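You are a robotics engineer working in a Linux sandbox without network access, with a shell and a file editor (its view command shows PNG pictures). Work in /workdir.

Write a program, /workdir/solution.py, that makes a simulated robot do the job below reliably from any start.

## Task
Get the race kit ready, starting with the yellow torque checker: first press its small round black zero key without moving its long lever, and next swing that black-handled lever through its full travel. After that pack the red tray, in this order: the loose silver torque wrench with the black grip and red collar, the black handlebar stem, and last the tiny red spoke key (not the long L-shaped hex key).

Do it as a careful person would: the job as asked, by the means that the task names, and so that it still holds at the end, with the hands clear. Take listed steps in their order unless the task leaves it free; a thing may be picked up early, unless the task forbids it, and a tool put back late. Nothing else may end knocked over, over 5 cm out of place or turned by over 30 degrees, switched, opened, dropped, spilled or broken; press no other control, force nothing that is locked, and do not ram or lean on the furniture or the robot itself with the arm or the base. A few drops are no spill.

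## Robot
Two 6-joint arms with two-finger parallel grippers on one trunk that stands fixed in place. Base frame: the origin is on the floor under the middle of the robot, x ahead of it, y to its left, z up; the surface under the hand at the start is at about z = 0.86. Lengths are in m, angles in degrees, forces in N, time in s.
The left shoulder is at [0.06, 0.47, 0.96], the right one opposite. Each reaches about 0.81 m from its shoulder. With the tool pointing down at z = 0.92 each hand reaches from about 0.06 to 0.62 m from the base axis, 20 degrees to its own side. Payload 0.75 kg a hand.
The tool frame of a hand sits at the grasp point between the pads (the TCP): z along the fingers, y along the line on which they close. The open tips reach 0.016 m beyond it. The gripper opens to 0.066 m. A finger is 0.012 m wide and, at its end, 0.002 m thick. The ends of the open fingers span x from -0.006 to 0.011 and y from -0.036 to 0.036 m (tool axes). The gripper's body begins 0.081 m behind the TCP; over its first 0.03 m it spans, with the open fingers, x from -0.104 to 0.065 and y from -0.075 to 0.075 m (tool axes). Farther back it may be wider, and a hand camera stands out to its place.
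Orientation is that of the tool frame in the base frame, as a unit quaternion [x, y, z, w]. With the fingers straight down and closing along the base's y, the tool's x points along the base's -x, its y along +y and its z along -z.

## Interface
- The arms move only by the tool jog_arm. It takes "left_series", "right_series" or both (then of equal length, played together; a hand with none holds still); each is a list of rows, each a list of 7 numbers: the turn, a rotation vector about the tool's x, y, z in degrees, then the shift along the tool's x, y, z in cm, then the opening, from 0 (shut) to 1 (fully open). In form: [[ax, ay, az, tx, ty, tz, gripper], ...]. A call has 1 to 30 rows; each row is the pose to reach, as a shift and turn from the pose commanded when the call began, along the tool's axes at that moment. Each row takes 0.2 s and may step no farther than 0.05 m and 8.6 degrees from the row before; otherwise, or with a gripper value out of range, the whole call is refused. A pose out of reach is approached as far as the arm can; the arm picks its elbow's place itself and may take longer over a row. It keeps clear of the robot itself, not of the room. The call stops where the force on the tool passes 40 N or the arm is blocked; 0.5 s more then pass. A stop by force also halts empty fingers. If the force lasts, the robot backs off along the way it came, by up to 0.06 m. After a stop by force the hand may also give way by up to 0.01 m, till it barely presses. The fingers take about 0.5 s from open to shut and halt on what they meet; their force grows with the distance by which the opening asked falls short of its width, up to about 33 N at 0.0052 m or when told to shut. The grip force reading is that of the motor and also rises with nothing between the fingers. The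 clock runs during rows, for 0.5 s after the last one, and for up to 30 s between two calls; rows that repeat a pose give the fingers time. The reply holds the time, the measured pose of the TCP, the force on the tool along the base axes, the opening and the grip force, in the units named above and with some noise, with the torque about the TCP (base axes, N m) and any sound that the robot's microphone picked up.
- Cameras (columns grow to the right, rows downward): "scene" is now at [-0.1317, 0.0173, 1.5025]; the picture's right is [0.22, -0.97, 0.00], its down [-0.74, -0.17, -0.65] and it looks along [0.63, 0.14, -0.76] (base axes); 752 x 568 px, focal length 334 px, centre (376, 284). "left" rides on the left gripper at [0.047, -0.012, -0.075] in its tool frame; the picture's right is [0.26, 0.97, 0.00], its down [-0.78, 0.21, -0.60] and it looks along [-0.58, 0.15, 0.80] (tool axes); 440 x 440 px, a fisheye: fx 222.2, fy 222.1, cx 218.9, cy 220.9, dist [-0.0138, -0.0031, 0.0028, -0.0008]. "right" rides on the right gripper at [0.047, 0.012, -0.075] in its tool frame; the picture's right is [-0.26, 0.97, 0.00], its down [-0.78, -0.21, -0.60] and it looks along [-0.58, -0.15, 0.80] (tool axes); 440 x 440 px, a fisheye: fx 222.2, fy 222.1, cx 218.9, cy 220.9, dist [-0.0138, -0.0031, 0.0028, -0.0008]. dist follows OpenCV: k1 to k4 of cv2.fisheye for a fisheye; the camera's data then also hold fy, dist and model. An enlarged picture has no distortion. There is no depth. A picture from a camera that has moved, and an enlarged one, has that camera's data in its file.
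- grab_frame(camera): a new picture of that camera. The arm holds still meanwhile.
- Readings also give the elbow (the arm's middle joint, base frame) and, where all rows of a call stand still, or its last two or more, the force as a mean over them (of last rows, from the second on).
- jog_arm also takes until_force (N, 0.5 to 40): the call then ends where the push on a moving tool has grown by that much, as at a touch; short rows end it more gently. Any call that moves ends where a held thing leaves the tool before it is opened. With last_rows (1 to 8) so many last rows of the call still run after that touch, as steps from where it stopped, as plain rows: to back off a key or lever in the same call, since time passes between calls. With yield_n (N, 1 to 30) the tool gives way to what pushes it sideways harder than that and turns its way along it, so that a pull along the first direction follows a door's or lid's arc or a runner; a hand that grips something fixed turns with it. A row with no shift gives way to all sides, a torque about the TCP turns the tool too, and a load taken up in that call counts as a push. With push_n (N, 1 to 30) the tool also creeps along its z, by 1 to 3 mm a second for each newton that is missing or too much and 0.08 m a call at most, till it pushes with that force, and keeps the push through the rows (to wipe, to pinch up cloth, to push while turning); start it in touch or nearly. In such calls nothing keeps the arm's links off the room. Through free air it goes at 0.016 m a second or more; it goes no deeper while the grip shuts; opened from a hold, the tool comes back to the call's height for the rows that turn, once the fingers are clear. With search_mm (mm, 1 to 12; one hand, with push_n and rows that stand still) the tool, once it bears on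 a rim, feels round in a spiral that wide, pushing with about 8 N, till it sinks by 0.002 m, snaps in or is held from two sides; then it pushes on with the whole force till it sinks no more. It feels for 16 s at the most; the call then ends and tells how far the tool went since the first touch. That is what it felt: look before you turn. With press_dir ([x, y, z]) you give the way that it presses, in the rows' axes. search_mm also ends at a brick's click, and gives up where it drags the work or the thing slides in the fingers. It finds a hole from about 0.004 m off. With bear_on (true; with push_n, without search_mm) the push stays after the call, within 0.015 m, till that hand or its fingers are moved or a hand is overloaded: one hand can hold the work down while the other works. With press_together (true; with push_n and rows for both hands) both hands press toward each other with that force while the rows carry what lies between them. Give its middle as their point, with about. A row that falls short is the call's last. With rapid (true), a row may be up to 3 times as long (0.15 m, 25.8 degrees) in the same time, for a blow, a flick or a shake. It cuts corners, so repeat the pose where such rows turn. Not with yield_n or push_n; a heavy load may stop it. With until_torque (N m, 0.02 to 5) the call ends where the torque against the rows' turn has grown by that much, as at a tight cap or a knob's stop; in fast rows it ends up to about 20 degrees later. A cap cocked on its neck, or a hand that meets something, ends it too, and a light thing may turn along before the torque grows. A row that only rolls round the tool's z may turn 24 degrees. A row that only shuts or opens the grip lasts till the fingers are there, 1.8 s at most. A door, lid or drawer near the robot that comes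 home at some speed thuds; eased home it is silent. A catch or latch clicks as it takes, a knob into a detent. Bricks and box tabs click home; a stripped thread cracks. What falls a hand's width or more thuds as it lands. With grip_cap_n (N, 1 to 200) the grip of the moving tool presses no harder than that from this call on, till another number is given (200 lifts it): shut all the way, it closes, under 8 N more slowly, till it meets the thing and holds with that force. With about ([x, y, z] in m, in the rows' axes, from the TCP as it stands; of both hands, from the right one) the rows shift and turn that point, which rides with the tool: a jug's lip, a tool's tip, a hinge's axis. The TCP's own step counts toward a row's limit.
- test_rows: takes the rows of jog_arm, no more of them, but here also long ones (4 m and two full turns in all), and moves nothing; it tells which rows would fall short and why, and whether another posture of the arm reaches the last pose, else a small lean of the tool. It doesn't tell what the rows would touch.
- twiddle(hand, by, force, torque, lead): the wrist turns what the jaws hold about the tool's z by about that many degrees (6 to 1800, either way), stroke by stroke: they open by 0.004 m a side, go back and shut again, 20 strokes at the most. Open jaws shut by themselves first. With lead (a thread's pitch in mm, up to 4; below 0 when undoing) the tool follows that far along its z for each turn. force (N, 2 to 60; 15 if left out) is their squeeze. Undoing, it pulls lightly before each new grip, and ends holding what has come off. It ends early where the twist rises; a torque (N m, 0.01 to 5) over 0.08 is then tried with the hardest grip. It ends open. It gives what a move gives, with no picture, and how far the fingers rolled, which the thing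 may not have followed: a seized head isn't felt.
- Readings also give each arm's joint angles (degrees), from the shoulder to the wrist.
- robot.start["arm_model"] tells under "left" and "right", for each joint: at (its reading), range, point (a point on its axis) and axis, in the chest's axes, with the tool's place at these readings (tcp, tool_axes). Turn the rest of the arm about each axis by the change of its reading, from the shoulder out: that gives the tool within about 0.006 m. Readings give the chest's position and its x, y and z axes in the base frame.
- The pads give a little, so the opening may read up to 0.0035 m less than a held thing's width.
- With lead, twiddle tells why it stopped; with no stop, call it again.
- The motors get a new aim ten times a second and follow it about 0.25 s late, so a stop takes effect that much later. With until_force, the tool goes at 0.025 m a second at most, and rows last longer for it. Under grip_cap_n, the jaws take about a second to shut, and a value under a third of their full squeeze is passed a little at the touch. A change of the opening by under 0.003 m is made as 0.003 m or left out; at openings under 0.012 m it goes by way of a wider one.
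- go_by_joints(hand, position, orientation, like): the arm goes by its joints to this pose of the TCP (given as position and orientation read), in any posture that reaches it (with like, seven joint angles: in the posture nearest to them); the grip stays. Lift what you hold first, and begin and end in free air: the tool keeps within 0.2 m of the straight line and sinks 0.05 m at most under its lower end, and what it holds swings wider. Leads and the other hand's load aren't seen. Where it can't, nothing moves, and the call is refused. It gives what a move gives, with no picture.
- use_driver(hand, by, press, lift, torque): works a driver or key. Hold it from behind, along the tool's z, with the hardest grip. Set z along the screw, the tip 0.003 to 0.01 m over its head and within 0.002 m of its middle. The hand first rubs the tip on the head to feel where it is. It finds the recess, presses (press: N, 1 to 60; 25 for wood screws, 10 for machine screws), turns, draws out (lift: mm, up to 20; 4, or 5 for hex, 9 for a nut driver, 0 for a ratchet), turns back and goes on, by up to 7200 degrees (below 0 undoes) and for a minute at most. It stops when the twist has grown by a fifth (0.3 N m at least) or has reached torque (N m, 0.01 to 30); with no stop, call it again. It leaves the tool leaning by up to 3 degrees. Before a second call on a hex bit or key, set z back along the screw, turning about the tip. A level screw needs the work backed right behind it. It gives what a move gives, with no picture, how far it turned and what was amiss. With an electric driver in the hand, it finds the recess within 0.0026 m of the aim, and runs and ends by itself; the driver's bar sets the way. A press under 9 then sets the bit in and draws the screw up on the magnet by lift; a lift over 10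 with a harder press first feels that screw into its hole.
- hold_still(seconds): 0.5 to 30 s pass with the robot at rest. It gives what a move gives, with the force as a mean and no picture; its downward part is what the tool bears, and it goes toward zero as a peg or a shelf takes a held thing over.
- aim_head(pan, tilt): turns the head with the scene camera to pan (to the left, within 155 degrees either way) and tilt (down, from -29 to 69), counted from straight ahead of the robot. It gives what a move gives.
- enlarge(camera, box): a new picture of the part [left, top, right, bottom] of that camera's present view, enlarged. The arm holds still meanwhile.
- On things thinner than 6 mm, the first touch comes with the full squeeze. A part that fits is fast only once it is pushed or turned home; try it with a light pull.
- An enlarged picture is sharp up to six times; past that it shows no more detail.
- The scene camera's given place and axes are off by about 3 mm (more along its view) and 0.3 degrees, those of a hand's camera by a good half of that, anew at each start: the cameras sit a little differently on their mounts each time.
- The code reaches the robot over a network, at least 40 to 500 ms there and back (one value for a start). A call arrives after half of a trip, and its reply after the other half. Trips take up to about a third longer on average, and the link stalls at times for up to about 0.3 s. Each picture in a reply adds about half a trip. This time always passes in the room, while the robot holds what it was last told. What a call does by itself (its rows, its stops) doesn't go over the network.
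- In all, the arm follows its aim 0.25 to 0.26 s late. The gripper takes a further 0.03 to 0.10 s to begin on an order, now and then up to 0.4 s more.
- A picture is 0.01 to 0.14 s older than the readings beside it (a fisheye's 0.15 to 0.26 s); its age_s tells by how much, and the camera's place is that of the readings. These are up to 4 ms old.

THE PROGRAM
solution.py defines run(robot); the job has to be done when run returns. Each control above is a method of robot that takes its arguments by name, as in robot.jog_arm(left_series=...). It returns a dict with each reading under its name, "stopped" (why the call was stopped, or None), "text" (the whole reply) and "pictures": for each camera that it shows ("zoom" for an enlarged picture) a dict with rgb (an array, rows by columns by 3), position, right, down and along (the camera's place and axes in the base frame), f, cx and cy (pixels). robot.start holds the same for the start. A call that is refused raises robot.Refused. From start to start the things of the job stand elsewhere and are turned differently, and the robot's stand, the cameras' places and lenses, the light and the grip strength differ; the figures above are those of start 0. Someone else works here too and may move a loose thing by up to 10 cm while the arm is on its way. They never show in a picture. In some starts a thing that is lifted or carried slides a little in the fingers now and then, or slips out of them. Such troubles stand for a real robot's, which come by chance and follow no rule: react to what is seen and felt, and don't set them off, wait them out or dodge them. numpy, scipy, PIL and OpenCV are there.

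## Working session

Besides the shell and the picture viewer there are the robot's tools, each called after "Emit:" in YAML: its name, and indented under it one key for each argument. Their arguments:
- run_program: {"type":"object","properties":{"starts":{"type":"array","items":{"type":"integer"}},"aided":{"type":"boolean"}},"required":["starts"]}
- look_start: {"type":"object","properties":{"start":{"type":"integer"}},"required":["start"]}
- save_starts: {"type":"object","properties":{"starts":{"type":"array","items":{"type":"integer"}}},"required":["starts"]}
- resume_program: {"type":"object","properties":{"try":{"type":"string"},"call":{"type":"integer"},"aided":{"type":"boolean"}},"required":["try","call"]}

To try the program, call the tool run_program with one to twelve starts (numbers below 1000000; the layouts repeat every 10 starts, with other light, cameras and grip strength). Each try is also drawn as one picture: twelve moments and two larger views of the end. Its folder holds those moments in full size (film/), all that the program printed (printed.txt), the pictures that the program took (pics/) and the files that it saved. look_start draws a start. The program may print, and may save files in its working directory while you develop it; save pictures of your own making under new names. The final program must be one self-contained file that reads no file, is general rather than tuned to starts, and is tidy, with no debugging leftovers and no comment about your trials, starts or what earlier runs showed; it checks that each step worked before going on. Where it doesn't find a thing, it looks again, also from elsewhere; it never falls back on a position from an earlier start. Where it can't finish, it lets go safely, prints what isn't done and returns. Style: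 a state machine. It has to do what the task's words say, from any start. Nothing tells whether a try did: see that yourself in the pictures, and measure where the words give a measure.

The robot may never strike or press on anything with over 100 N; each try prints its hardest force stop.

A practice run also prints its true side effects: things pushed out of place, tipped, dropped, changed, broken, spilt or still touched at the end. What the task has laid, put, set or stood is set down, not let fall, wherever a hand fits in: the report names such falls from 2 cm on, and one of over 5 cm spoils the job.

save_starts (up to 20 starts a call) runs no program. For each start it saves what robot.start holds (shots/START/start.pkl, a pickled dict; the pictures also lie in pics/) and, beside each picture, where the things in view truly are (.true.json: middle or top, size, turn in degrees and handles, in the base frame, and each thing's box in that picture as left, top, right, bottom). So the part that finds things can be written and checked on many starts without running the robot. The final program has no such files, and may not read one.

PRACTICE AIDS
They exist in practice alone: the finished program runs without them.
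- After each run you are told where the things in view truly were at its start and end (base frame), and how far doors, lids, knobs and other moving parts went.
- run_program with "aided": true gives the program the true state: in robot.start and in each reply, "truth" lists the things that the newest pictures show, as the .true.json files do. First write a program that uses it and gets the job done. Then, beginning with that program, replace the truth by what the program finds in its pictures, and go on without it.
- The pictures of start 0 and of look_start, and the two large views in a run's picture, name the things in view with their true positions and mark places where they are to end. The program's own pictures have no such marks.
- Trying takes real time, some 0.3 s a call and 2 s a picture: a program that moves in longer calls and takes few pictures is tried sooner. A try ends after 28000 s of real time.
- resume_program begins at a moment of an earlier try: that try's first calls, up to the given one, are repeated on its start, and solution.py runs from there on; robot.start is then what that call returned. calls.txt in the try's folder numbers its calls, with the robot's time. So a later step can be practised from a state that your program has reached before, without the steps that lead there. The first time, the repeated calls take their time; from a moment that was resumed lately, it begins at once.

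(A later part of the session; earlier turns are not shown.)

```bash
cd /workdir && cat src/60_job.py
```

```text
# ---------------------------------------------------------------- the job

THINGS = (CHECKER_AT_REST, TRAY, WRENCH, STEM, SPOKE_KEY)
BENCH_AREA = ((0.455, 0.0), (0.265, 0.52))
LEVER_TRAVEL = rad(30)
LEVER_HOLD = frame([0, -0.238, 0.085], pointing_down(rad(90), rad(27), rad(-30)))
GOOD_MATCH = 0.48
MOST_ROUNDS = 10


class State(Enum):
    PREPARE = auto()
    SURVEY = auto()
    CALIBRATE = auto()
    SEARCH = auto()
    DECIDE = auto()
    PRESS_ZERO = auto()
    SWING_LEVER = auto()
    APPROACH = auto()
    GRASP = auto()
    INSPECT = auto()
    CARRY = auto()
    SET_DOWN = auto()
    RECOVER = auto()
    FINISH = auto()
    DONE = auto()


class Job:
    """The state machine. Each state is a method that returns the next state, or raises Trouble."""

    AFTER_TROUBLE = {State.PREPARE: State.FINISH, State.RECOVER: State.FINISH, State.FINISH: State.DONE}

    def __init__(self, robot):
        self.robot = robot
        self.arms = [Arm(robot, hand) for hand in HANDS]
        self.scene = self.grain_map = None
        self.places = {}
        self.zeroed = self.swung = False
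        self.packed = {}
        self.item = self.plan = self.held = None
        self.failed_grasps = []
        self.rounds = self.most_done = 0

    def run(self):
        state = State.PREPARE
        while state is not State.DONE:
            try:
                state = getattr(self, state.name.lower())()
            except (Trouble, self.robot.Refused) as trouble:
                print(f"{state.name.lower()}: {trouble}")
                state = self.AFTER_TROUBLE.get(state, State.RECOVER)
        undone = [step for step, done in self.checklist() if not done]
        print("Not done: " + "; ".join(undone) if undone else "The race kit is ready.")

    def checklist(self):
        return ([("press the zero key", self.zeroed), ("swing the lever", self.swung)]
                + [(f"pack the {item.shape.name}", item.shape in self.packed) for item in ITEMS])

    # ------------------------------------------------------------ seeing

    def others(self, *left_out):
        return [(shape, pose) for shape, pose in self.places.items() if shape not in left_out]

    def space(self, *left_out):
        return Space(self.others(*left_out), self.grain_map, self.scene.eye)

    def in_tray(self, shape, pose):
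        return TRAY in self.places and over_tray(self.places[TRAY], apply(pose, shape.outline), -0.006).all()

    def enlarged(self, points, margin=0.0):
        """An enlargement by the head camera of where some points appear."""
        pixels = self.scene.project(np.vstack([np.array(points) - margin, np.array(points) + margin]))
        corners = np.clip([pixels.min(0), pixels.max(0)], 0, np.array(self.scene.rgb.shape[1::-1]) - 1)
        return Camera(self.robot.enlarge(camera="scene", box=[int(v) for v in corners.ravel()])["pictures"]["zoom"])

    def from_head(self, cameras):
        return Sight(cameras, in_the_way=[piece for arm in self.arms for piece in arm.silhouette])

    def locate(self, shape, sight, middle, half):
        """Look for a thing within a rectangle, and note its place if it is there."""
        others = self.others(shape)
        match = find(shape, sight, others, middle, half)
        if shape not in (CHECKER_AT_REST, TRAY):
            match.pose[2, 3] = floor_heights(self.grain_map, self.places.get(TRAY), apply(match.pose, shape.outline)).mean()
            match = fit(shape, match.pose, [sight], others)
        if shape is SPOKE_KEY:
            slit = find_slit(sight, others, match.pose, 0.003)
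            match = Match(frame(match.pose[:3, 3], slit.pose[:3, :3]), (match.merit() + slit.merit()) / 2, 1.0)
            if match.merit() < GOOD_MATCH and TRAY in self.places:
                match = find_slit(sight, others, shifted(self.places[TRAY], TRAY_FLOOR * UP), TRAY.parts[0].half[:2] - 0.017)
        if match.merit() > GOOD_MATCH:
            self.places[shape] = match.pose
        return match.merit() > GOOD_MATCH

    def sighted(self, shape, arm, point):
        """How far from its known place the hand camera sees a point of a thing. That is the error
        of the hand, unless it is so large that the thing must have been moved."""
        known, sight = self.places[shape], arm.look(self.grain_map)
        if shape is SPOKE_KEY and self.in_tray(shape, known):
            match = find_slit(sight, self.others(shape), known, 0.02)
        else:
            match = fit(shape, known, [sight], self.others(shape))
        change = frame(match.pose[:3, 3] - known[:3, 3]) if shape is SPOKE_KEY else match.pose @ inverse(known)
        shift = spot(change, point) - point
        if match.merit() < 0.8 * GOOD_MATCH or np.linalg.norm(shift) > 0.018 or abs(heading(change)) > rad(8):
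            raise Trouble(f"the {shape.name} is not where it was")
        return shift

    def lever_angle(self, guess):
        """How far the lever has swung, as the head camera sees it past the hand."""
        checker = self.places[CHECKER_AT_REST]
        guessed = checker @ lying(0, 0, -guess, 0)
        sight = self.from_head([self.enlarged(apply(guessed, LEVER.corners), 0.03)])
        match = fit(LEVER, guessed, [sight], [(CHECKER, checker)], (5,), checker)
        return -heading(inverse(checker) @ match.pose) if match.merit() > 0.6 * GOOD_MATCH else 0.0

    def follow_tray(self, sight):
        """Make sure of the tray's place. If it has been moved, so has what is in it or is meant for it."""
        before = self.places[TRAY]
        load = [(self.item.shape, self.plan.arm.pose @ self.held)]
        match = fit(TRAY, before, [sight], self.others(TRAY, self.item.shape) + load)
        if match.quality < 0.75:
            match = max(match, find(TRAY, sight, self.others(TRAY, self.item.shape) + load, before[:3, 3], 0.13), key=Match.merit)
        if match.merit() < 0.8 * GOOD_MATCH:
            raise Trouble("the tray is not to be seen")
        change = lying(*match.pose[:2, 3], heading(before) + wrapped(heading(match.pose) - heading(before), np.pi)) @ inverse(before)
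        if np.linalg.norm(apply(change @ before, TRAY.corners) - apply(before, TRAY.corners), axis=1).max() > 0.004:
            for shape in (TRAY, *self.packed):
                self.places[shape] = change @ self.places[shape]
            self.plan.goal = change @ self.plan.goal

    # ------------------------------------------------------------ moving

    def go(self, arm, goal):
        """Travel to a pose over the known things; after a stop, try slower and higher."""
        loaded = self.held is not None and arm is self.plan.arm
        outline = np.vstack([Gripper(arm.gap).outline] + ([apply(self.held, self.item.shape.outline)] if loaded else []))
        space = self.grain_map and self.space(*([self.item.shape] if loaded else []))
        for step, rise in ((0.03, 0.0), (0.015, 0.025), (0.015, 0.05)):
            path = route(arm.linkage, arm.pose, goal, outline, space, rise) if space else arm.linkage.arc(arm.pose, goal, rise)
            arrived = arm.follow(paced(path, step))
            if loaded:
                self.check_hold()
            if arrived:
                return
        raise Trouble(f"the {arm.hand} arm does not get through")

    def park(self, arm):
        goal = frame([0.22, 0.5 * arm.side, 1.12], pointing_down(0))
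        if np.linalg.norm(offset(arm.pose, goal)[:3]) > 0.04:
            self.go(arm, goal)

    def nearer_arm(self, point):
        return min(self.arms, key=lambda arm: np.linalg.norm(point - arm.linkage.shoulder))

    def check_hold(self):
        if self.plan.arm.gap < 0.5 * self.item.width:
            self.held = None
            raise Trouble(f"the {self.item.shape.name} is not in the fingers")

    def let_go(self, arm, gap):
        """Open the fingers without pushing, and draw them back and up."""
        arm.ease()
        arm.grip(max(gap, arm.gap + 0.010))
        clear = shifted(arm.pose, -0.025 * arm.pose[:3, 2])
        arm.follow(straight(arm.pose, clear, 0.01) + straight(clear, shifted(clear, 0.06 * UP), 0.015), relax=True)

    # ------------------------------------------------------------ states: finding out

    def prepare(self):
        self.robot.aim_head(pan=0, tilt=48)
        self.scene = Camera(self.robot.grab_frame(camera="scene")["pictures"]["scene"])
        return State.SURVEY

    def survey(self):
        """With both hands out of the way, find everything with the head camera."""
        self.rounds += 1
        if self.rounds > MOST_ROUNDS:
            return State.FINISH
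        for arm in self.arms:
            self.park(arm)
        tiles = [self.enlarged([[x, y + dy, BENCH] for x in (0.18, 0.78) for dy in (-0.18, 0.18)]) for y in (0, -0.33, 0.33)]
        sight, self.grain_map, self.places = self.from_head(tiles), GrainMap(tiles), {}
        for shape in THINGS:
            self.locate(shape, sight, *BENCH_AREA)
        return State.CALIBRATE

    def calibrate(self):
        """Show each hand camera the bench until the hand's true pose is known."""
        for arm in self.arms:
            for pose in vantage_points(arm, self.grain_map):
                if arm.calibration.views < 3:
                    self.go(arm, pose)
                    arm.look(self.grain_map)
            self.park(arm)
            if arm.calibration.views < 2:
                raise Trouble(f"the {arm.hand} hand cannot find itself over the bench")
        return State.SEARCH

    def search(self):
        """Look from above with the hand cameras for whatever the head camera did not find."""
        for arm in self.arms:
            for x, y in ((0.30, 0.30), (0.46, 0.22), (0.54, 0.06), (0.34, 0.05)):
                missing = [shape for shape in THINGS if shape not in self.places]
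                if missing:
                    self.go(arm, arm.linkage.within_reach(facing(arm, x, y * arm.side, BENCH + 0.17, rad(25)), 0.03))
                    sight = arm.look(self.grain_map)
                    for shape in missing:
                        self.locate(shape, sight, arm.pose[:3, 3], 0.18)
            self.park(arm)
        return State.DECIDE

    def decide(self):
        """Check what is packed and pick the next step. What was set down in the tray and is seen
        nowhere else is hidden there."""
        for shape in (CHECKER_AT_REST, TRAY):
            if shape not in self.places:
                raise Trouble(f"the {shape.name} is not to be seen")
        for shape in list(self.packed):
            if not self.in_tray(shape, self.places.setdefault(shape, self.packed[shape])):
                del self.packed[shape]
        done = sum(done for _, done in self.checklist())
        if done > self.most_done:
            self.most_done, self.rounds, self.failed_grasps = done, 0, []
        if not self.zeroed:
            return State.PRESS_ZERO
        if not self.swung:
            return State.SWING_LEVER
        self.item = next((item for item in ITEMS if item.shape not in self.packed), None)
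        return State.APPROACH if self.item else State.FINISH

    # ------------------------------------------------------------ states: the torque checker

    def press_zero(self):
        """Press the zero key with shut fingers that lean away from the lever, until it has clicked."""
        top = spot(self.places[CHECKER_AT_REST], ZERO_KEY.middle) + 0.005 * UP
        arm = self.nearer_arm(top)
        axes = self.places[CHECKER_AT_REST][:3, :3] @ pointing_down(rad(-40 * arm.side), rad(28))
        touch = frame(top - axes @ [FINGER_MIDDLE, 0, FINGER_TIP], axes)
        arm.grip(0)
        self.go(arm, shifted(touch, 0.06 * UP))
        touch = shifted(touch, self.sighted(CHECKER_AT_REST, arm, top))
        for height in (0.035, 0.018, 0.008):
            arm.move(shifted(touch, height * UP))
        light, pushes_since_click = arm.force[2], 0
        for _ in range(14):
            went = arm.move(shifted(arm.pose, -0.003 * UP))
            self.zeroed |= "click" in arm.reply.get("heard", "")
            pushes_since_click += self.zeroed
            if not went or pushes_since_click > 2 or arm.force[2] - light > 28:
                break
        arm.move(shifted(touch, 0.06 * UP), relax=True)
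        if not self.zeroed:
            raise Trouble("the zero key did not click")
        return State.DECIDE

    def swing_lever(self):
        """Take the sprung lever by its handle, draw it round to its stop and ease it back."""
        checker = self.places[CHECKER_AT_REST]
        hold = checker @ LEVER_HOLD
        arm = self.nearer_arm(hold[:3, 3])

        def turned():
            x, y, _ = spot(inverse(checker), arm.pose[:3, 3])
            return np.arctan2(-x, -y)

        def draw(step):
            """Carry the hand round the pivot, giving way to forces along the lever and upright."""
            pose = arm.pose
            along = (pose[:3, 3] - checker[:3, 3]) * [1, 1, 0]
            along /= np.linalg.norm(along)
            give = 0.0002 * (arm.force @ along) * along + 0.0004 * arm.force[2] * UP
            arm.follow([checker @ lying(0, 0, -step * share, 0) @ inverse(checker) @ shifted(pose, give * share)
                        for share in (0.25, 0.5, 0.75, 1)])

        self.go(arm, shifted(hold, -0.07 * hold[:3, 2]))
        arm.grip(FULL_GAP)
        arm.look(self.grain_map)
        for distance in (0.03, 0.01, 0):
            arm.move(shifted(hold, -distance * hold[:3, 2]))
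        arm.grip(0)
        if not 0.015 < arm.gap < 0.028:
            raise Trouble("the lever's handle is not in the fingers")
        for _ in range(12):
            if turned() < LEVER_TRAVEL - rad(5):
                draw(rad(3.5))
        angle = self.lever_angle(turned())
        for _ in range(8):
            if angle > LEVER_TRAVEL - rad(0.2) or arm.gap < 0.015:
                break
            draw(np.clip(LEVER_TRAVEL + rad(0.2) - angle, rad(0.6), rad(1.5)))
            before, angle = angle, self.lever_angle(turned())
            if LEVER_TRAVEL - rad(1) < angle < before + rad(0.2):
                break
        self.swung = angle > LEVER_TRAVEL - rad(1)
        for _ in range(14):
            if turned() > rad(0.7) and arm.gap > 0.015:
                draw(-min(turned(), rad(4)))
        arm.grip(FULL_GAP)
        arm.move(shifted(arm.pose, -0.07 * arm.pose[:3, 2]), relax=True)
        if not self.swung:
            raise Trouble(f"the lever went only {np.degrees(angle):.0f} degrees")
        return State.SURVEY

    # ------------------------------------------------------------ states: packing

    def approach(self):
        """Choose arm, grip and goal for the next thing, and go over it."""
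        shape = self.item.shape
        if shape not in self.places:
            raise Trouble(f"the {shape.name} is not to be seen")
        self.plan = plan_move(self.item, self.places[shape], self.arms, self.space(shape), self.failed_grasps)
        if self.plan is None:
            raise Trouble(f"no hand can take the {shape.name} where it lies")
        self.plan.arm.grip(self.plan.opening)
        self.go(self.plan.arm, shifted(self.plan.tool, self.plan.way_in))
        return State.GRASP

    def grasp(self):
        """Close in on the thing, looking again on the way, then take and lift it."""
        plan, arm, shape = self.plan, self.plan.arm, self.item.shape
        self.failed_grasps.append(plan.tool)
        for share in (0.5, 0.0):
            tool = shifted(plan.tool, self.sighted(shape, arm, plan.tool[:3, 3]))
            if arm.descend(shifted(tool, share * plan.way_in), plan.way_in, 0.0 if share else 0.006) > 0.007:
                raise Trouble(f"the fingers do not get round the {shape.name}")
        arm.ease()
        arm.grip(0)
        self.check_hold()
        self.held = shifted(inverse(plan.grip), spot(inverse(arm.pose), tool[:3, 3]) * [1, 0, 1])
        plan.tool = tool
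        arm.move(shifted(tool, plan.way_out), relax=True)
        self.check_hold()
        self.failed_grasps.pop()
        return State.INSPECT

    def inspect(self):
        """See how the thing sits in the fingers, where the tray is and where the thing can go."""
        plan, arm, shape = self.plan, self.plan.arm, self.item.shape
        plan.inspections += 1
        if plan.inspections > 8 or len(plan.blocked) > 2:
            raise Trouble(f"the {shape.name} does not come to rest where it should")
        near = arm.look(self.grain_map)
        self.check_hold()
        points = apply(arm.pose @ self.held, shape.corners)
        around_tray = np.empty((0, 3)) if plan.relay else apply(self.places[TRAY], 1.4 * TRAY.corners)
        far = self.from_head([self.enlarged(np.vstack([points, around_tray]), 0.03)])
        if not plan.relay:
            self.follow_tray(far)
        match = fit(shape, arm.pose @ self.held, [near, far], self.others(shape), (0, 2, 4), arm.pose)
        if match.merit() > 0.8 * GOOD_MATCH:
            self.held = inverse(arm.pose) @ match.pose
        elif shape is not SPOKE_KEY:
            raise Trouble(f"the {shape.name} has shifted too far in the fingers")
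        plan.goal = plan_goal(self.item, plan, self.held, self.space(shape))
        if plan.goal is None:
            raise Trouble(f"there is no place for the {shape.name} as it is held")
        away = offset(arm.pose, plan.goal @ inverse(self.held))
        return State.SET_DOWN if np.linalg.norm(away[:2]) < 0.012 and np.linalg.norm(away[3:]) < rad(6) else State.CARRY

    def carry(self):
        self.go(self.plan.arm, shifted(self.plan.goal @ inverse(self.held), HOVER * UP))
        return State.INSPECT

    def set_down(self):
        """Lower the thing till it rests. Let go if that is at the height of its floor, else lift it again."""
        plan, arm, shape = self.plan, self.plan.arm, self.item.shape
        tool = plan.goal @ inverse(self.held)
        height = arm.descend(shifted(tool, -0.012 * UP), wary=0.018) - 0.012
        self.check_hold()
        if height > 0.009:
            plan.blocked.append(plan.goal)
            arm.move(shifted(tool, HOVER * UP), relax=True)
            return State.INSPECT
        self.places[shape], self.held = plan.goal, None
        if not plan.relay:
            self.packed[shape] = plan.goal
        self.let_go(arm, self.item.release)
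        return State.SURVEY

    # ------------------------------------------------------------ states: ending

    def recover(self):
        """Put back what is still held, and draw the hands out from among the things."""
        if self.held is not None:
            with suppress(Trouble):
                self.go(self.plan.arm, shifted(self.plan.tool, self.plan.way_out))
        if self.held is not None:
            self.plan.arm.descend(shifted(self.plan.tool, -0.16 * self.plan.way_out), self.plan.way_out, 0.018)
            self.held = None
        for arm in self.arms:
            if arm.pose[2, 3] < BENCH + 0.14:
                self.let_go(arm, arm.gap)
        return State.SURVEY

    def finish(self):
        for arm in self.arms:
            self.park(arm)
        return State.DONE


def run(robot):
    Job(robot).run()
```

```bash
cd /workdir && cat src/40_plan.py
```

```text
# ---------------------------------------------------------------- planning

HOVER = 0.075
TIP_GAP = 0.0025
BEHIND_CHECKER = Shape("back of the bench", [box(ANY, (105, -100, 0), (300, 600, 40)), box(ANY, (165, -100, 0), (300, 600, 200))])
FAR_CORNERS = Shape("far corners", [box(ANY, (470, 450, 80), (800, 700, 300)), box(ANY, (470, -700, 80), (800, -450, 300))])


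class Item(SimpleNamespace):
    """How a thing is handled: where along it (holds) and how high the pads take it, its width there,
    the jaw openings for taking and leaving it, how deep a bite is wanted and needed, which headings
    and rolls of the hand suit it, and whether it has flat sides that turn to meet the pads."""


ITEMS = [
    Item(shape=WRENCH, holds=(0.0, 0.01, -0.008, 0.02), height=0.0125, width=0.015, openings=(0.046, 0.034),
         release=0.034, bite=(0.008, 0.004), yaws=(0, 180), rolls=range(-20, 21, 4), roll_scale=14, flat=False),
    Item(shape=STEM, holds=(0.004, -0.004, -0.012, 0.012, 0.018), height=0.020, width=0.032, openings=(0.058, 0.049, 0.043),
         release=0.048, bite=(0.010, 0.004), yaws=(0, 180), rolls=range(-36, 37, 4), roll_scale=22, flat=True),
    Item(shape=SPOKE_KEY, holds=(0.0,), height=0.009, width=0.028, openings=(0.060, 0.050),
         release=0.052, bite=(0.005, 0.001), yaws=[side + skew for side in range(0, 360, 90) for skew in (0, 10, -10, 20, -20)],
         rolls=range(-8, 9, 2), roll_scale=3, flat=True),
]


def cells_of(points):
    cells = np.round((points[..., :2] - GRID_ORIGIN) / CELL).astype(int)
    return np.clip(cells[..., 0], 0, GRID_SIZE[0] - 1), np.clip(cells[..., 1], 0, GRID_SIZE[1] - 1)


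def over_tray(tray, points, margin=0.0):
    local = (points - tray[:3, 3]) @ tray[:3, :3]
    return (np.abs(local[..., :2]) < TRAY.parts[0].half[:2] - margin).all(-1)


def floor_heights(grain_map, tray, points):
    """The height of the bench, cloth or tray floor under points."""
    heights = BENCH + 0.003 * grain_map.cloth[cells_of(points)]
    return heights if tray is None else np.where(over_tray(tray, points), BENCH + TRAY_FLOOR, heights)


class Space:
    """How much room there is around the known things, what lies underneath, and where the bench is bare."""

    STEP = 0.0025
    FAR = 0.045
    CORNER = np.r_[GRID_ORIGIN, BENCH]

    def __init__(self, things, grain_map, eye):
        self.tray = dict(things).get(TRAY)
        self.room = np.full(np.round(np.r_[np.array(GRID_SIZE) * CELL, 0.17] / self.STEP).astype(int), self.FAR, np.float16)
        kept_clear = [(FAR_CORNERS, lying(0, 0, 0))] + [(BEHIND_CHECKER, pose) for shape, pose in things if shape is CHECKER_AT_REST]
        for shape, pose in things + kept_clear:
            for part in shape.parts[shape is TRAY:]:
                self._carve(part, pose)
        self.grain_map, self.eye = grain_map, eye

    def _carve(self, part, pose):
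        corners = (apply(pose, part.corners) - self.CORNER) / self.STEP
        low = np.clip(corners.min(0) - self.FAR / self.STEP, 0, self.room.shape).astype(int)
        high = np.clip(corners.max(0) + self.FAR / self.STEP + 1, 0, self.room.shape).astype(int)
        block = tuple(slice(a, b) for a, b in zip(low, high))
        points = np.moveaxis(np.mgrid[block], 0, -1) * self.STEP + self.CORNER
        self.room[block] = np.minimum(self.room[block], part.distance((points - pose[:3, 3]) @ pose[:3, :3]))

    def clearance(self, points):
        cells = np.clip(((points - self.CORNER) / self.STEP + 0.5).astype(np.int32), 0, np.array(self.room.shape) - 1)
        return self.room[cells[..., 0], cells[..., 1], cells[..., 2]].astype(float)

    def floor(self, points):
        return floor_heights(self.grain_map, self.tray, points)

    def swept(self, poses, outline, ways):
        """The least clearance of an outline carried from each pose along its way out."""
        points = apply(poses, outline)
        return np.min([self.clearance(points + share * ways[..., None, :]).min(-1) for share in (0, 0.2, 0.45, 0.7, 1)], 0)

    def elbow_room(self, shapes):
        """Distance over the bench to anything that is not bare, counting the given things as gone."""
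        bare = self.grain_map.bare.astype(np.uint8)
        for shape, pose in shapes:
            for part in shape.parts:
                rays = apply(pose, part.corners) - self.eye
                flat = self.eye + rays * (BENCH - self.eye[2]) / rays[:, 2:]
                hull = cv2.convexHull(np.stack(cells_of(flat)[::-1], -1).astype(np.int32))
                cv2.fillConvexPoly(bare, hull, 1)
                cv2.polylines(bare, [hull], True, 1, 14)
        bare = cv2.morphologyEx(bare, cv2.MORPH_CLOSE, square(9))
        front = np.argmax(bare[:, 320:920].mean(1) > 0.4)
        bare[:front + 30] = 0
        return cv2.distanceTransform(bare, cv2.DIST_L2, 3) * CELL


def shortfall(value, wanted, scale, least):
    """The cost of having less of something than wanted; infinite below the least that will do."""
    return np.where(value < least, np.inf, (np.maximum(wanted - value, 0) / scale) ** 2)


def stretch_cost(spare):
    return shortfall(spare, 0.06, 0.03, 0.006)


def tightness_cost(clearance):
    return shortfall(clearance, 0.013, 0.005, 0.0012) + shortfall(clearance, 0.006, 0.0015, 0)


def combinations(*choices):
    return [grid.ravel() for grid in np.meshgrid(*(np.array(list(c), float) for c in choices), indexing="ij")]


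def grasps(item, pose, arm, space):
    """The ways for one arm to take a thing: tool poses, grips (tool poses in the frame of the thing
    once it is held), ways in and out, jaw openings and costs."""
    yaw, pitch, roll, hold, opening = combinations(item.yaws, range(-44, 45, 4), item.rolls, item.holds, item.openings)
    axes = pose[:3, :3] @ pointing_down(rad(yaw), rad(pitch), rad(roll))
    point = apply(pose, np.stack(np.broadcast_arrays(hold, 0, item.height), -1))
    floor = np.max([space.floor(point + side * axes[..., 1] * opening[:, None] / 2) for side in (1, 0, -1)], 0)
    dip = 0.007 * np.abs(axes[:, 2, 0]) + (opening / 2 + 0.002) * np.abs(axes[:, 2, 1])
    bite = np.minimum((point[:, 2] - dip - floor - TIP_GAP) / -axes[:, 2, 2], FINGER_TIP)
    tools = frame(point - FINGER_MIDDLE * axes[..., 0] + (bite - FINGER_TIP)[:, None] * axes[..., 2], axes)
    seated = pointing_down(rad(yaw), rad(pitch), rad(roll) * (not item.flat))
    grips = frame(apply(inverse(pose), point) - FINGER_MIDDLE * seated[..., 0] + (bite - FINGER_TIP)[:, None] * seated[..., 2], seated)
    ways_in = HOVER * axes[..., 2] / axes[:, 2:, 2]
    cost = ((pitch / 25) ** 2 + 0.2 * (pitch < 0) + (roll / item.roll_scale) ** 2 + ((hold - item.holds[0]) / 0.014) ** 2
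            + (wrapped(yaw, 90) / 12) ** 2 + (item.openings[0] - opening) / 0.007 + shortfall(bite, item.bite[0], 0.003, item.bite[1])
            + stretch_cost(np.minimum(arm.linkage.spare(tools), arm.linkage.spare(shifted(tools, ways_in)) + 0.004)))
    for gap in item.openings:
        some, hand = np.isfinite(cost) & (opening == gap), Gripper(gap)
        if some.any():
            body = apply(tools[some], hand.body)
            cost[some] += tightness_cost(np.min([space.swept(tools[some], hand.outline, ways_in[some]),
                                                 item.shape.distance(apply(inverse(pose), body)).min(-1) - 0.004,
                                                 body[..., 2].min(-1) - BENCH - 0.008], 0))
    best = np.argsort(cost)[:min(np.isfinite(cost).sum(), 900)]
    tools, ways_in, along = tools[best], ways_in[best], pose[:3, 0]
    ways_out = np.array([HOVER * UP + 0 * ways_in, HOVER * UP + np.outer(ways_in @ along, along), (HOVER * UP + ways_in) / 2, ways_in])
    leaving = np.array([0.4 * k + shortfall(arm.linkage.spare(shifted(tools, ways)), 0.025, 0.012, -0.004)
                        + tightness_cost(np.minimum(space.swept(tools, Gripper(item.width).outline, ways),
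                                                    space.swept(pose, item.shape.outline, ways) + 0.003) + 0.006)
                        for k, ways in enumerate(ways_out)]).reshape(len(ways_out), -1)
    return SimpleNamespace(tools=tools, grips=grips[best], openings=opening[best], costs=cost[best] + leaving.min(0),
                           ways_in=ways_in, ways_out=ways_out[leaving.argmin(0), np.arange(len(best))])


def tray_spots(item, space):
    """Poses of a thing on the tray's floor and their costs. With things still to come, the corner
    that the far arm can reach is left free."""
    turns = (0, 3, -3, 180, 183, 177) if item.shape is WRENCH else range(0, 360, 15)
    step = 0.008 if item.shape is WRENCH else 0.016
    x, y, yaw = combinations(np.arange(-8, 9) * step, np.arange(-11, 12) * step, turns)
    poses = space.tray @ lying(x, y, rad(yaw), TRAY_FLOOR)
    poses = poses[over_tray(space.tray, apply(poses, item.shape.outline), 0.006).all(-1)]
    room = space.swept(poses, item.shape.outline, HOVER * UP)
    cost = shortfall(room, 0.024, 0.007, 0.004)
    if item is not ITEMS[-1]:
        distance = np.linalg.norm(poses[:, :2, 3] - [0.06, -0.47 * np.sign(space.tray[1, 3])], axis=1)
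        cost += (distance.max() - distance) / 0.08
    return poses[np.isfinite(cost)], cost[np.isfinite(cost)]


def bench_spots(item, pose, space, taker):
    """Poses on the bare bench where a thing can be left for the other arm, and their costs."""
    x, y, yaw = combinations(np.arange(0.22, 0.56, 0.015), np.arange(-0.24, 0.25, 0.015), range(0, 360, 15))
    poses = lying(x, y, rad(yaw))
    points = apply(poses, item.shape.outline)
    room = space.elbow_room([(item.shape, pose)])[cells_of(points)].min(-1)
    keep = room > 0.004
    poses, points, room = poses[keep], points[keep], room[keep]
    floors = space.floor(points)
    poses[:, 2, 3] = floors.mean(-1)
    cost = shortfall(room, 0.02, 0.012, 0) + 0.5 * (floors.mean(-1) > BENCH + 0.001)
    if item.shape is SPOKE_KEY:
        cost += 2 * (np.ptp(floors, axis=-1) > 0)
    yaw, pitch = combinations([yaw for yaw in item.yaws if yaw % 90 == 0], range(0, 36, 7))
    tools = poses[:, None] @ frame([0, 0, item.height + 0.008], pointing_down(rad(yaw), rad(pitch)))
    onward = (pitch / 25) ** 2 + stretch_cost(taker.linkage.spare(shifted(tools, HOVER * UP)))
    chosen = tools[np.arange(len(poses)), onward.argmin(1)]
    cost += onward.min(1) + tightness_cost(space.swept(chosen, Gripper(item.openings[0]).outline, HOVER * UP))
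    return poses[np.isfinite(cost)], cost[np.isfinite(cost)]


def best_setting(item, arm, grips, grip_costs, spots, spot_costs, space):
    """The cheapest pairing of a grip (tool pose in the thing's frame) with a spot: cost and both indices."""
    linkage, best = arm.linkage, (np.inf, 0, 0)
    if not len(grips) or not len(spots):
        return best
    wrists = apply(spots, grips[:, :3, 3] - linkage.hand * grips[:, :3, 2]) + HOVER * UP - linkage.shoulder
    bound = (spot_costs[:, None] + grip_costs
             + stretch_cost(linkage.upper + linkage.fore - np.linalg.norm(wrists, axis=-1))).ravel()
    order = np.argsort(bound)[:min(np.isfinite(bound).sum(), 12000)]
    outline = Gripper(item.release).outline
    for batch in np.array_split(order, max(len(order) // 400, 1)):
        if not len(batch) or bound[batch[0]] >= best[0]:
            break
        spot_index, grip_index = np.divmod(batch, len(grips))
        tools = spots[spot_index] @ grips[grip_index]
        usable = (tools[:, 2, 2] < -0.6) & (linkage.spare(tools) > 0) & (linkage.spare(shifted(tools, HOVER * UP)) > 0)
        cost = np.where(usable, bound[batch], np.inf) + tightness_cost(space.swept(tools, outline, HOVER * UP) - 0.003)
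        k = cost.argmin()
        best = min(best, (cost[k], grip_index[k], spot_index[k]))
    return best


def likeness(poses, others):
    """For each pose, how closely it repeats any of the others: 1 for each that is the same."""
    apart = np.linalg.norm(poses[:, None, :3] - np.reshape(others, (-1, 4, 4))[:, :3], axis=2) @ [2.0, 2.0, 0.0, 30.0]
    return np.exp(-apart).sum(1)


def plan_move(item, pose, arms, space, failed, relay_cost=3.0):
    """The cheapest way to bring a thing to the tray, or to a spot from where the other arm can.
    Tool poses like those that have failed cost extra."""
    in_tray, plans = tray_spots(item, space), []
    options = {arm: grasps(item, pose, arm, space) for arm in arms}

    def consider(arm, spots, extra, relay):
        each = options[arm]
        cost, grip, place = best_setting(item, arm, each.grips, each.costs + 4 * likeness(each.tools, failed), *spots, space)
        if np.isfinite(cost):
            plans.append(SimpleNamespace(
                cost=cost + extra, arm=arm, relay=relay, tool=each.tools[grip], grip=each.grips[grip],
                way_in=each.ways_in[grip], way_out=each.ways_out[grip], opening=each.openings[grip],
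                spots=spots, goal=spots[0][place], blocked=[], inspections=0))

    if len(in_tray[0]):
        for arm in arms:
            consider(arm, in_tray, 0.0, False)
        taker = max(arms, key=lambda arm: arm.side * space.tray[1, 3])
        giver = next(arm for arm in arms if arm is not taker)
        if min([plan.cost for plan in plans], default=np.inf) > relay_cost + in_tray[1].min():
            consider(giver, bench_spots(item, pose, space, taker), relay_cost + in_tray[1].min(), True)
    return min(plans, key=lambda plan: plan.cost, default=None)


def plan_goal(item, plan, held, space):
    """Where to set a thing down, given how it now sits in the hand: the planned spot unless that has become worse."""
    spots, costs = plan.spots if plan.relay else tray_spots(item, space)
    costs = costs - 2 * likeness(spots, [plan.goal]) + 12 * likeness(spots, plan.blocked)
    cost, _, place = best_setting(item, plan.arm, inverse(held)[None], np.zeros(1), spots, costs, space)
    return spots[place] if np.isfinite(cost) else None


def route(linkage, start, end, outline, space, least_rise):
    """The lowest arc between two tool poses on which an outline keeps clear, even where the arm sags."""
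    choices = []
    for rise in least_rise + np.array([0.0, 0.015, 0.03, 0.045, 0.06, 0.08, 0.11]):
        path = linkage.arc(start, end, rise)
        points = apply(path[::2], outline)
        away = np.minimum(*(np.linalg.norm(points - points[k], axis=-1).max(-1) for k in (0, -1)))
        points[..., 2] -= np.minimum(away / 3, 0.015)[:, None]
        room = np.minimum(space.clearance(points), points[..., 2] - BENCH - 0.03).min(-1)
        lack = np.max(np.minimum(0.016, min(room[0], room[-1]) - 0.003 + away / 4) - room)
        choices.append((max(lack, 0), rise, path))
        if lack <= 0:
            break
    return min(choices, key=lambda choice: choice[:2])[2]


def facing(arm, x, y, z, pitch, turn=0.0):
    """Tool poses that head away from an arm's shoulder, then turned about the upright."""
    shoulder = arm.linkage.shoulder
    axes = pointing_down(np.arctan2(y - shoulder[1], x - shoulder[0]) + turn, pitch)
    return frame(np.stack(np.broadcast_arrays(x, y, z), -1), axes)


def vantage_points(arm, grain_map):
    """Poses, well apart, from which the hand camera sees much of the bench's grain."""
    x, y = combinations(np.arange(0.26, 0.35, 0.02), arm.side * np.arange(-0.06, 0.43, 0.02))
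    worth = cv2.blur(grain_map.trust, (200, 200))[cells_of(np.stack([x, y], -1))]
    for turn in rad(arm.side * np.array([35, 0, -50, 20, -20, 50])):
        poses = facing(arm, x, y, BENCH + 0.17, rad(18), turn)
        best = np.where(arm.linkage.spare(poses) > 0.04, worth, -1).argmax()
        worth = worth * (1 - 0.7 * np.exp(-np.hypot(x - x[best], y - y[best]) / 0.15))
        yield poses[best]
```

```bash
cd /workdir && cat src/50_arm.py; cat dev/devtools.py
```

```text
# ---------------------------------------------------------------- arms

class Calibration:
    """Kalman estimate of what parts an arm's readings from the truth: joint offsets, the place of
    the map and the seat of the hand camera."""

    PRIOR = np.r_[rad([1, 1, 1, 2, 2, 4]), [0.005] * 3, rad([0.4] * 3), 0.0012, 0.0012, 0.0015, rad([0.25] * 3)]
    DRIFT = np.r_[rad([0.3] * 6), [0.002] * 3, [0] * 9]
    SCATTER = np.r_[[0.0007] * 3, rad([0.2] * 3)]

    def __init__(self, linkage):
        self.linkage = linkage
        self.state = np.zeros(18)
        self.covariance = np.diag(self.PRIOR ** 2)
        self.views, self.last_view = 0, np.eye(4)

    def _effects(self, read):
        """How each unknown nudges the pose of the tool, as the hand camera would tell it."""
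        _, points, axes = self.linkage.chain(self.linkage.joints(read)[0])
        tcp, tool, none = read[:3, 3], read[:3, :3], np.zeros((3, 3))
        return np.block([[np.cross(axes, tcp - points).T, np.eye(3), np.cross(np.eye(3), tcp - [0.4, 0, BENCH]).T,
                          tool, np.cross(tool.T, -tool @ CAMERA_SEAT).T],
                         [axes.T, none, np.eye(3), none, tool]])

    def true(self, read):
        return nudged(read, self._effects(read)[:, :12] @ self.state[:12])

    def read(self, true):
        """The reading at which the tool truly has this pose."""
        read = true
        for _ in range(3):
            read = nudged(read, offset(self.true(read), true))
        return read

    def place(self, camera, read, free, grain_map):
        """Learn from a hand camera's picture, and give it its true pose. Tells whether it matched the map."""
        travel, self.last_view = np.linalg.norm(offset(self.last_view, read) * [1, 1, 1, 0.15, 0.15, 0.15]), read
        self.covariance = self.covariance + np.diag(self.DRIFT ** 2) * min(travel / 0.4, 1)
        effects, mount = self._effects(read), inverse(read) @ camera.pose
        expected = effects @ self.covariance @ effects.T + np.diag(self.SCATTER ** 2)
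        guess = nudged(read, effects @ self.state)
        camera.pose = guess @ mount
        found = grain_map.locate(camera, guess, free, np.sqrt(np.diag(expected)) * (2.0 if self.views else 1.0))
        matched = False
        if found:
            surprise = offset(guess, found[0])
            weight = np.linalg.inv(expected + 4 * np.linalg.inv(found[1] + 1e-3 * np.eye(6)))
            matched = surprise @ weight @ surprise < 40
        if matched:
            gain = self.covariance @ effects.T @ weight
            self.state = self.state + gain @ surprise
            self.covariance = self.covariance - gain @ effects @ self.covariance
            self.views += 1
        camera.pose = nudged(read, effects @ self.state) @ mount
        return matched


class Arm:
    """One arm, moved in true poses. Its soft joints sag and stick, so commands lead the wanted pose:
    by what the arm now trails, by its droop there, and by each joint's dead band in the way that it is to turn."""

    DROOP = np.array([0, 0, 0.045, 0, 0, 0])
    DEAD_BAND = rad([0.18, 0.9, 0.35, 0, 0, 0])

    def __init__(self, robot, hand):
        self.robot, self.hand, self.reply = robot, hand, robot.start
        self.linkage = Linkage(robot.start["arm_model"][hand], np.array(robot.start["chest position"]))
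        self.calibration = Calibration(self.linkage)
        self.side = 1 if hand == "left" else -1
        self.command, self.slack, self.free_lead = self.read, np.zeros(6), np.zeros(6)
        self.opening = 1.0

    @property
    def read(self):
        axes = Rotation.from_quat(self.reply[self.hand + "_orientation"]).as_matrix()
        return frame(self.reply[self.hand + "_position"], axes)

    @property
    def pose(self):
        return self.calibration.true(self.read)

    @property
    def gap(self):
        return self.reply[self.hand + "_finger_gap"]

    @property
    def force(self):
        return np.array(self.reply[self.hand + "_ft_force"])

    @property
    def lead(self):
        """How far the command runs ahead of the arm, apart from droop and dead bands."""
        return offset(self.read, self._turned(self.command, -self.slack)) - self._droop(self.read)

    @property
    def silhouette(self):
        """The links and the hand as shapes with their poses."""
        shoulder, elbow, wrist = 1000 * self.linkage.chain(self.linkage.joints(self.read)[0])[1][1:4]
        links = Shape("arm", [rod(ANY, shoulder, elbow, 55), rod(ANY, elbow, wrist, 42)])
        return [(links, np.eye(4)), (Gripper(self.gap), self.pose)]

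    def _droop(self, read):
        return self.DROOP * np.sum((read[:2, 3] - self.linkage.shoulder[:2]) ** 2)

    def _turned(self, pose, turns):
        return self.linkage.chain(self.linkage.joints(pose)[0] + turns)[0]

    def _play(self, commands):
        """Run through commanded poses. Tells whether the last one was reached without a stop."""
        commands = self.linkage.within_reach(np.array(commands))
        for first in range(0, len(commands), 30):
            part = commands[first:first + 30]
            rows = [[*np.degrees(rotvec(step[:3, :3])), *(100 * step[:3, 3]), self.opening]
                    for step in inverse(self.command) @ part]
            self.reply = self.robot.jog_arm(**{self.hand + "_series": np.round(rows, 4).tolist()})
            for turn in np.diff(self.linkage.joints(np.array([self.command, *part]))[0], axis=0):
                self.slack = np.clip(self.slack + turn, -self.DEAD_BAND, self.DEAD_BAND)
            self.command = part[-1]
            lag = offset(self.read, self.command)
            if (self.reply["stopped"] or any("out of reach" in key for key in self.reply)
                    or np.linalg.norm(lag[:3]) > 0.07 or np.linalg.norm(lag[3:]) > rad(12)):
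                self.command, self.slack, self.free_lead = self.read, np.zeros(6), np.zeros(6)
                return False
        return True

    def follow(self, path, relax=False):
        """Run through true poses. With relax, any lead that built up against a contact is let go."""
        lead, slack, angles, commands = self.lead, self.slack, self.linkage.joints(self.read)[0], []
        for pose in path:
            read = self.calibration.read(pose)
            before, angles = angles, self.linkage.joints(read)[0]
            slack = np.clip(slack + 6 * (angles - before), -self.DEAD_BAND, self.DEAD_BAND)
            lead = (lead + self.free_lead) / 2 if relax else lead
            command = self._turned(self.linkage.within_reach(nudged(read, lead + self._droop(read))), slack)
            commands += straight(commands[-1] if commands else self.command, command, 0.047, rad(8.2))
        return self._play(commands)

    def move(self, goal, relax=False):
        """Go straight to a pose."""
        return self.follow(straight(self.pose, goal, 0.012, rad(4)), relax)

    def descend(self, goal, way=UP, wary=0.006):
        """Come down a way to a pose in steps, short ones within wary of it, until something holds
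        the hand up. Returns the height left."""
        height, stalls = self.pose[2, 3] - goal[2, 3], -1
        for _ in range(40):
            if height < 0.0015 or stalls >= 2:
                break
            step = min(height, 0.003 if stalls > 0 else np.clip(height - wary, 0.003, 0.010))
            before, light = height, self.force[2]
            went = self.move(shifted(goal, (height - step) * way / way[2]))
            height = self.pose[2, 3] - goal[2, 3]
            if not went:
                break
            stalls = stalls + 1 + (self.force[2] - light > 7) if before - height < 0.4 * step else 0
        return height

    def ease(self):
        """Stop pushing on whatever the hand touches."""
        eased = nudged(self.read, self.free_lead + self._droop(self.read))
        self._play(straight(self.command, eased))
        self.slack = np.zeros(6)

    def grip(self, gap):
        self.opening = float(np.clip(gap / FULL_GAP, 0, 1))
        return self._play([self.command] * 4)

    def look(self, grain_map):
        """What the hand camera sees past the fingers, from its true pose. The hand has to be in free air."""
        self.reply = self.robot.hold_still(seconds=0.5)
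        self.free_lead = self.lead
        camera = Camera(self.robot.grab_frame(camera=self.hand)["pictures"][self.hand])
        free = Gripper(self.gap).leaves_free(camera, self.read)
        self.calibration.place(camera, self.read, free, grain_map)
        return Sight([camera], free)


import pickle, sys, time, traceback
np.set_printoptions(suppress=True,linewidth=250,precision=1)
LOG=[]
import re
def note(*a): LOG.append(re.sub(r' +',' ',' '.join(str(x) for x in a)).replace('[ ','[').replace(' ]',']').replace('/follow','').replace('torque ',''))
class Rec:
    """dev only: records every call"""
    def __init__(s,robot): s.robot=robot; s.start=robot.start; s.Refused=robot.Refused; s.log=[]; s.tag=None; s.truth={}; s.clock=0
    def __getattr__(s,n):
        def f(**k):
            r=getattr(s.robot,n)(**k); s.log.append((n,s.tag,k,r,None)); s.clock=r.get('clock',s.clock)
            for t in r.get('truth',[]): s.truth[t['name']]=t
            return r
        return f
    def save(s):
        for n,t,k,r,_ in s.log:
            for p in r.get('pictures',{}).values():
                if not isinstance(p['rgb'],bytes): p['rgb']=cv2.imencode('.webp',p['rgb'],[cv2.IMWRITE_WEBP_QUALITY,101])[1].tobytes() if 0 else None
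        pickle.dump((s.start,s.log),open('log.pkl','wb')); open('log.txt','w').write('\n'.join(LOG)+'\n')
REC=None
def where(d=2):
    f=sys._getframe(d); out=[]
    while f and f.f_code.co_name not in('run',):
        if not f.f_code.co_name.startswith(('<','_w')): out.append(f.f_code.co_name)
        f=f.f_back
    return '/'.join(out[::-1])
def _wrap_play(orig):
    def _wplay(a,commands,**o):
        goal=commands[-1]; p0=a.pose; ok=orig(a,commands,**o); r=a.reply; l=offset(goal,a.read); p=a.pose
        now={n.split()[-1]:t['now'] for n,t in ((t['name'],t) for t in r.get('truth',[])) if t.get('now')}
        note('#%d t%.0f'%(len(REC.log),r['clock']),where(),a.hand[0],'n%d'%len(commands),'pos',p[:3,3]*1e3,'lag',l[:3]*1e3,'F',a.force,'gap %.1f'%(a.gap*1e3),'spare %.0f'%(a.linkage.joints(a.read)[1]*1e3),'' if ok else 'STOP '+str(r['stopped'] or [k for k in r if 'reach' in k])[:110],r.get('heard',''),now or '')
        return ok
    return _wplay
Arm._play=_wrap_play(Arm._play)
def _wrap_follow(orig):
    def _wfollow(a,path,relax=False):
        ok=orig(a,path,relax); e=offset(path[-1],a.pose); note(LOG.pop().replace(' lag ',' err %s lag '%(e[:3]*1e3))); return ok
    return _wfollow
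Arm.follow=_wrap_follow(Arm.follow)
def _wrap_place(orig):
    def _wplace(c,camera,read,free,gm):
        b=c.true(read); ok=orig(c,camera,read,free,gm); d=offset(b,c.true(read))
        note('#%d   look'%len(REC.log),'matched' if ok else 'NO MATCH','shift',d[:3]*1e3,np.degrees(d[3:])); return ok
    return _wplace
Calibration.place=_wrap_place(Calibration.place)
NAMES={'torque wrench':'torque wrench','stem':'stem','spoke key':'spoke key','red tray':'red race tray'}
def tell(kind,shape,before,res):
    p,q,v=res; t=REC.truth.get(NAMES.get(shape.name)); s=''
    if t: s='truth err %s yaw %s tilt %s'%((spot(p,shape.middle)-t['centre'])*1e3,t.get('yaw'),t.get('tilt'))
    d='' if before is None else 'moved %s %s'%(offset(before,p)[:3]*1e3,np.degrees(offset(before,p)[3:]))
    note('#%d   %s'%(len(REC.log),kind),shape.name,p[:3,3]*1e3,'yaw %.1f tilt %.1f q%.2f v%.2f'%(np.degrees(heading(p)),np.degrees(np.arccos(min(p[2,2],1))),q,v),d,s)
_fit,_find=fit,find
def fit(shape,pose,*a,**k):
    r=_fit(shape,pose,*a,**k)
    if 'find' not in where(): tell('fit',shape,pose,r)
    return r
def find(shape,*a,**k):
    r=_find(shape,*a,**k); tell('find',shape,None,r); return r
_find_slit=find_slit
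def find_slit(*a,**k):
    r=_find_slit(*a,**k); tell('slit',SPOKE_KEY,None,r); return r
_plan_goal=plan_goal
def plan_goal(item,plan,held,sp):
    g=_plan_goal(item,plan,held,sp); t=REC and REC.truth.get(NAMES[item.shape.name])
    note('#%d   goal'%len(REC.log),None if g is None else ((g[:2,3]*1e3).round(),'%.0f'%np.degrees(heading(g))),'held',held[:3,3]*1e3,'true in hand',t and spot(inverse(plan.arm.pose),t['centre'])*1e3); return g
_plan_move=plan_move
def plan_move(item,pose,arms,sp,*a,**k):
    pl=_plan_move(item,pose,arms,sp,*a,**k)
    if pl is None: note('NO PLAN'); return pl
    a=pl.arm; t=pl.tool; put=pl.goal@pl.grip
    note('#%d PLAN'%len(REC.log) if REC else '',item.shape.name,a.hand,'relay' if pl.relay else 'tray','cost %.1f'%pl.cost,'tilt%.0f roll%.0f'%(np.degrees(np.arccos(-t[2,2])),np.degrees(np.arcsin(t[2,1]))),'open %.0f'%(pl.opening*1e3),'spare %.0f/%.0f -> %.0f/%.0f'%tuple(1e3*a.linkage.spare(x) for x in(t,shifted(t,pl.way_out),put,shifted(put,HOVER*UP))),'room %.0f'%(1e3*sp.swept(t,Gripper(pl.opening).outline,pl.way_in)),'goal',(pl.goal[:2,3]*1e3).round(),'%.0f'%np.degrees(heading(pl.goal)),'tcp',(pl.grip[:3,3]*1e3).round())
    return pl
_print=print
def print(*a,**k):
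    if REC: note('PRINT',*a)
    _print(*a,**k)
def overlay(cam,things,rgb=None,sc=1):
    im=cv2.resize(cam.rgb if rgb is None else rgb,None,fx=sc,fy=sc,interpolation=cv2.INTER_CUBIC)
    for shape,pose in things:
        for part in shape.parts:
            P=apply(pose,part.corners); r=P-cam.eye; f=(r[:,:2]/-np.minimum(r[:,2:],-.005)).astype(np.float32); h=cv2.convexHull(f,returnPoints=False)[:,0]
            Q=np.vstack([np.linspace(P[a],P[b],8) for a,b in zip(h,np.roll(h,-1))])
            if ((Q-cam.eye)@cam.pose[:3,2]).min()<=0 and cam.fisheye is None: continue
            cv2.polylines(im,[np.round(((np.clip(cam.project(Q),-5000,5000)+.5)*sc-.5)*16).astype(np.int32)],True,(0,255,0),1,cv2.LINE_AA,4)
    return im
def savergb(f,im): cv2.imwrite(f,np.ascontiguousarray(im[...,::-1]))
_run=run
def run(robot):
    global REC
    REC=Rec(robot); t0=time.process_time()
    try: _run(REC)
    except Exception: note(traceback.format_exc()); print(traceback.format_exc()[-600:])
    finally: note('cpu %.0f'%(time.process_time()-t0)); REC.save()
```

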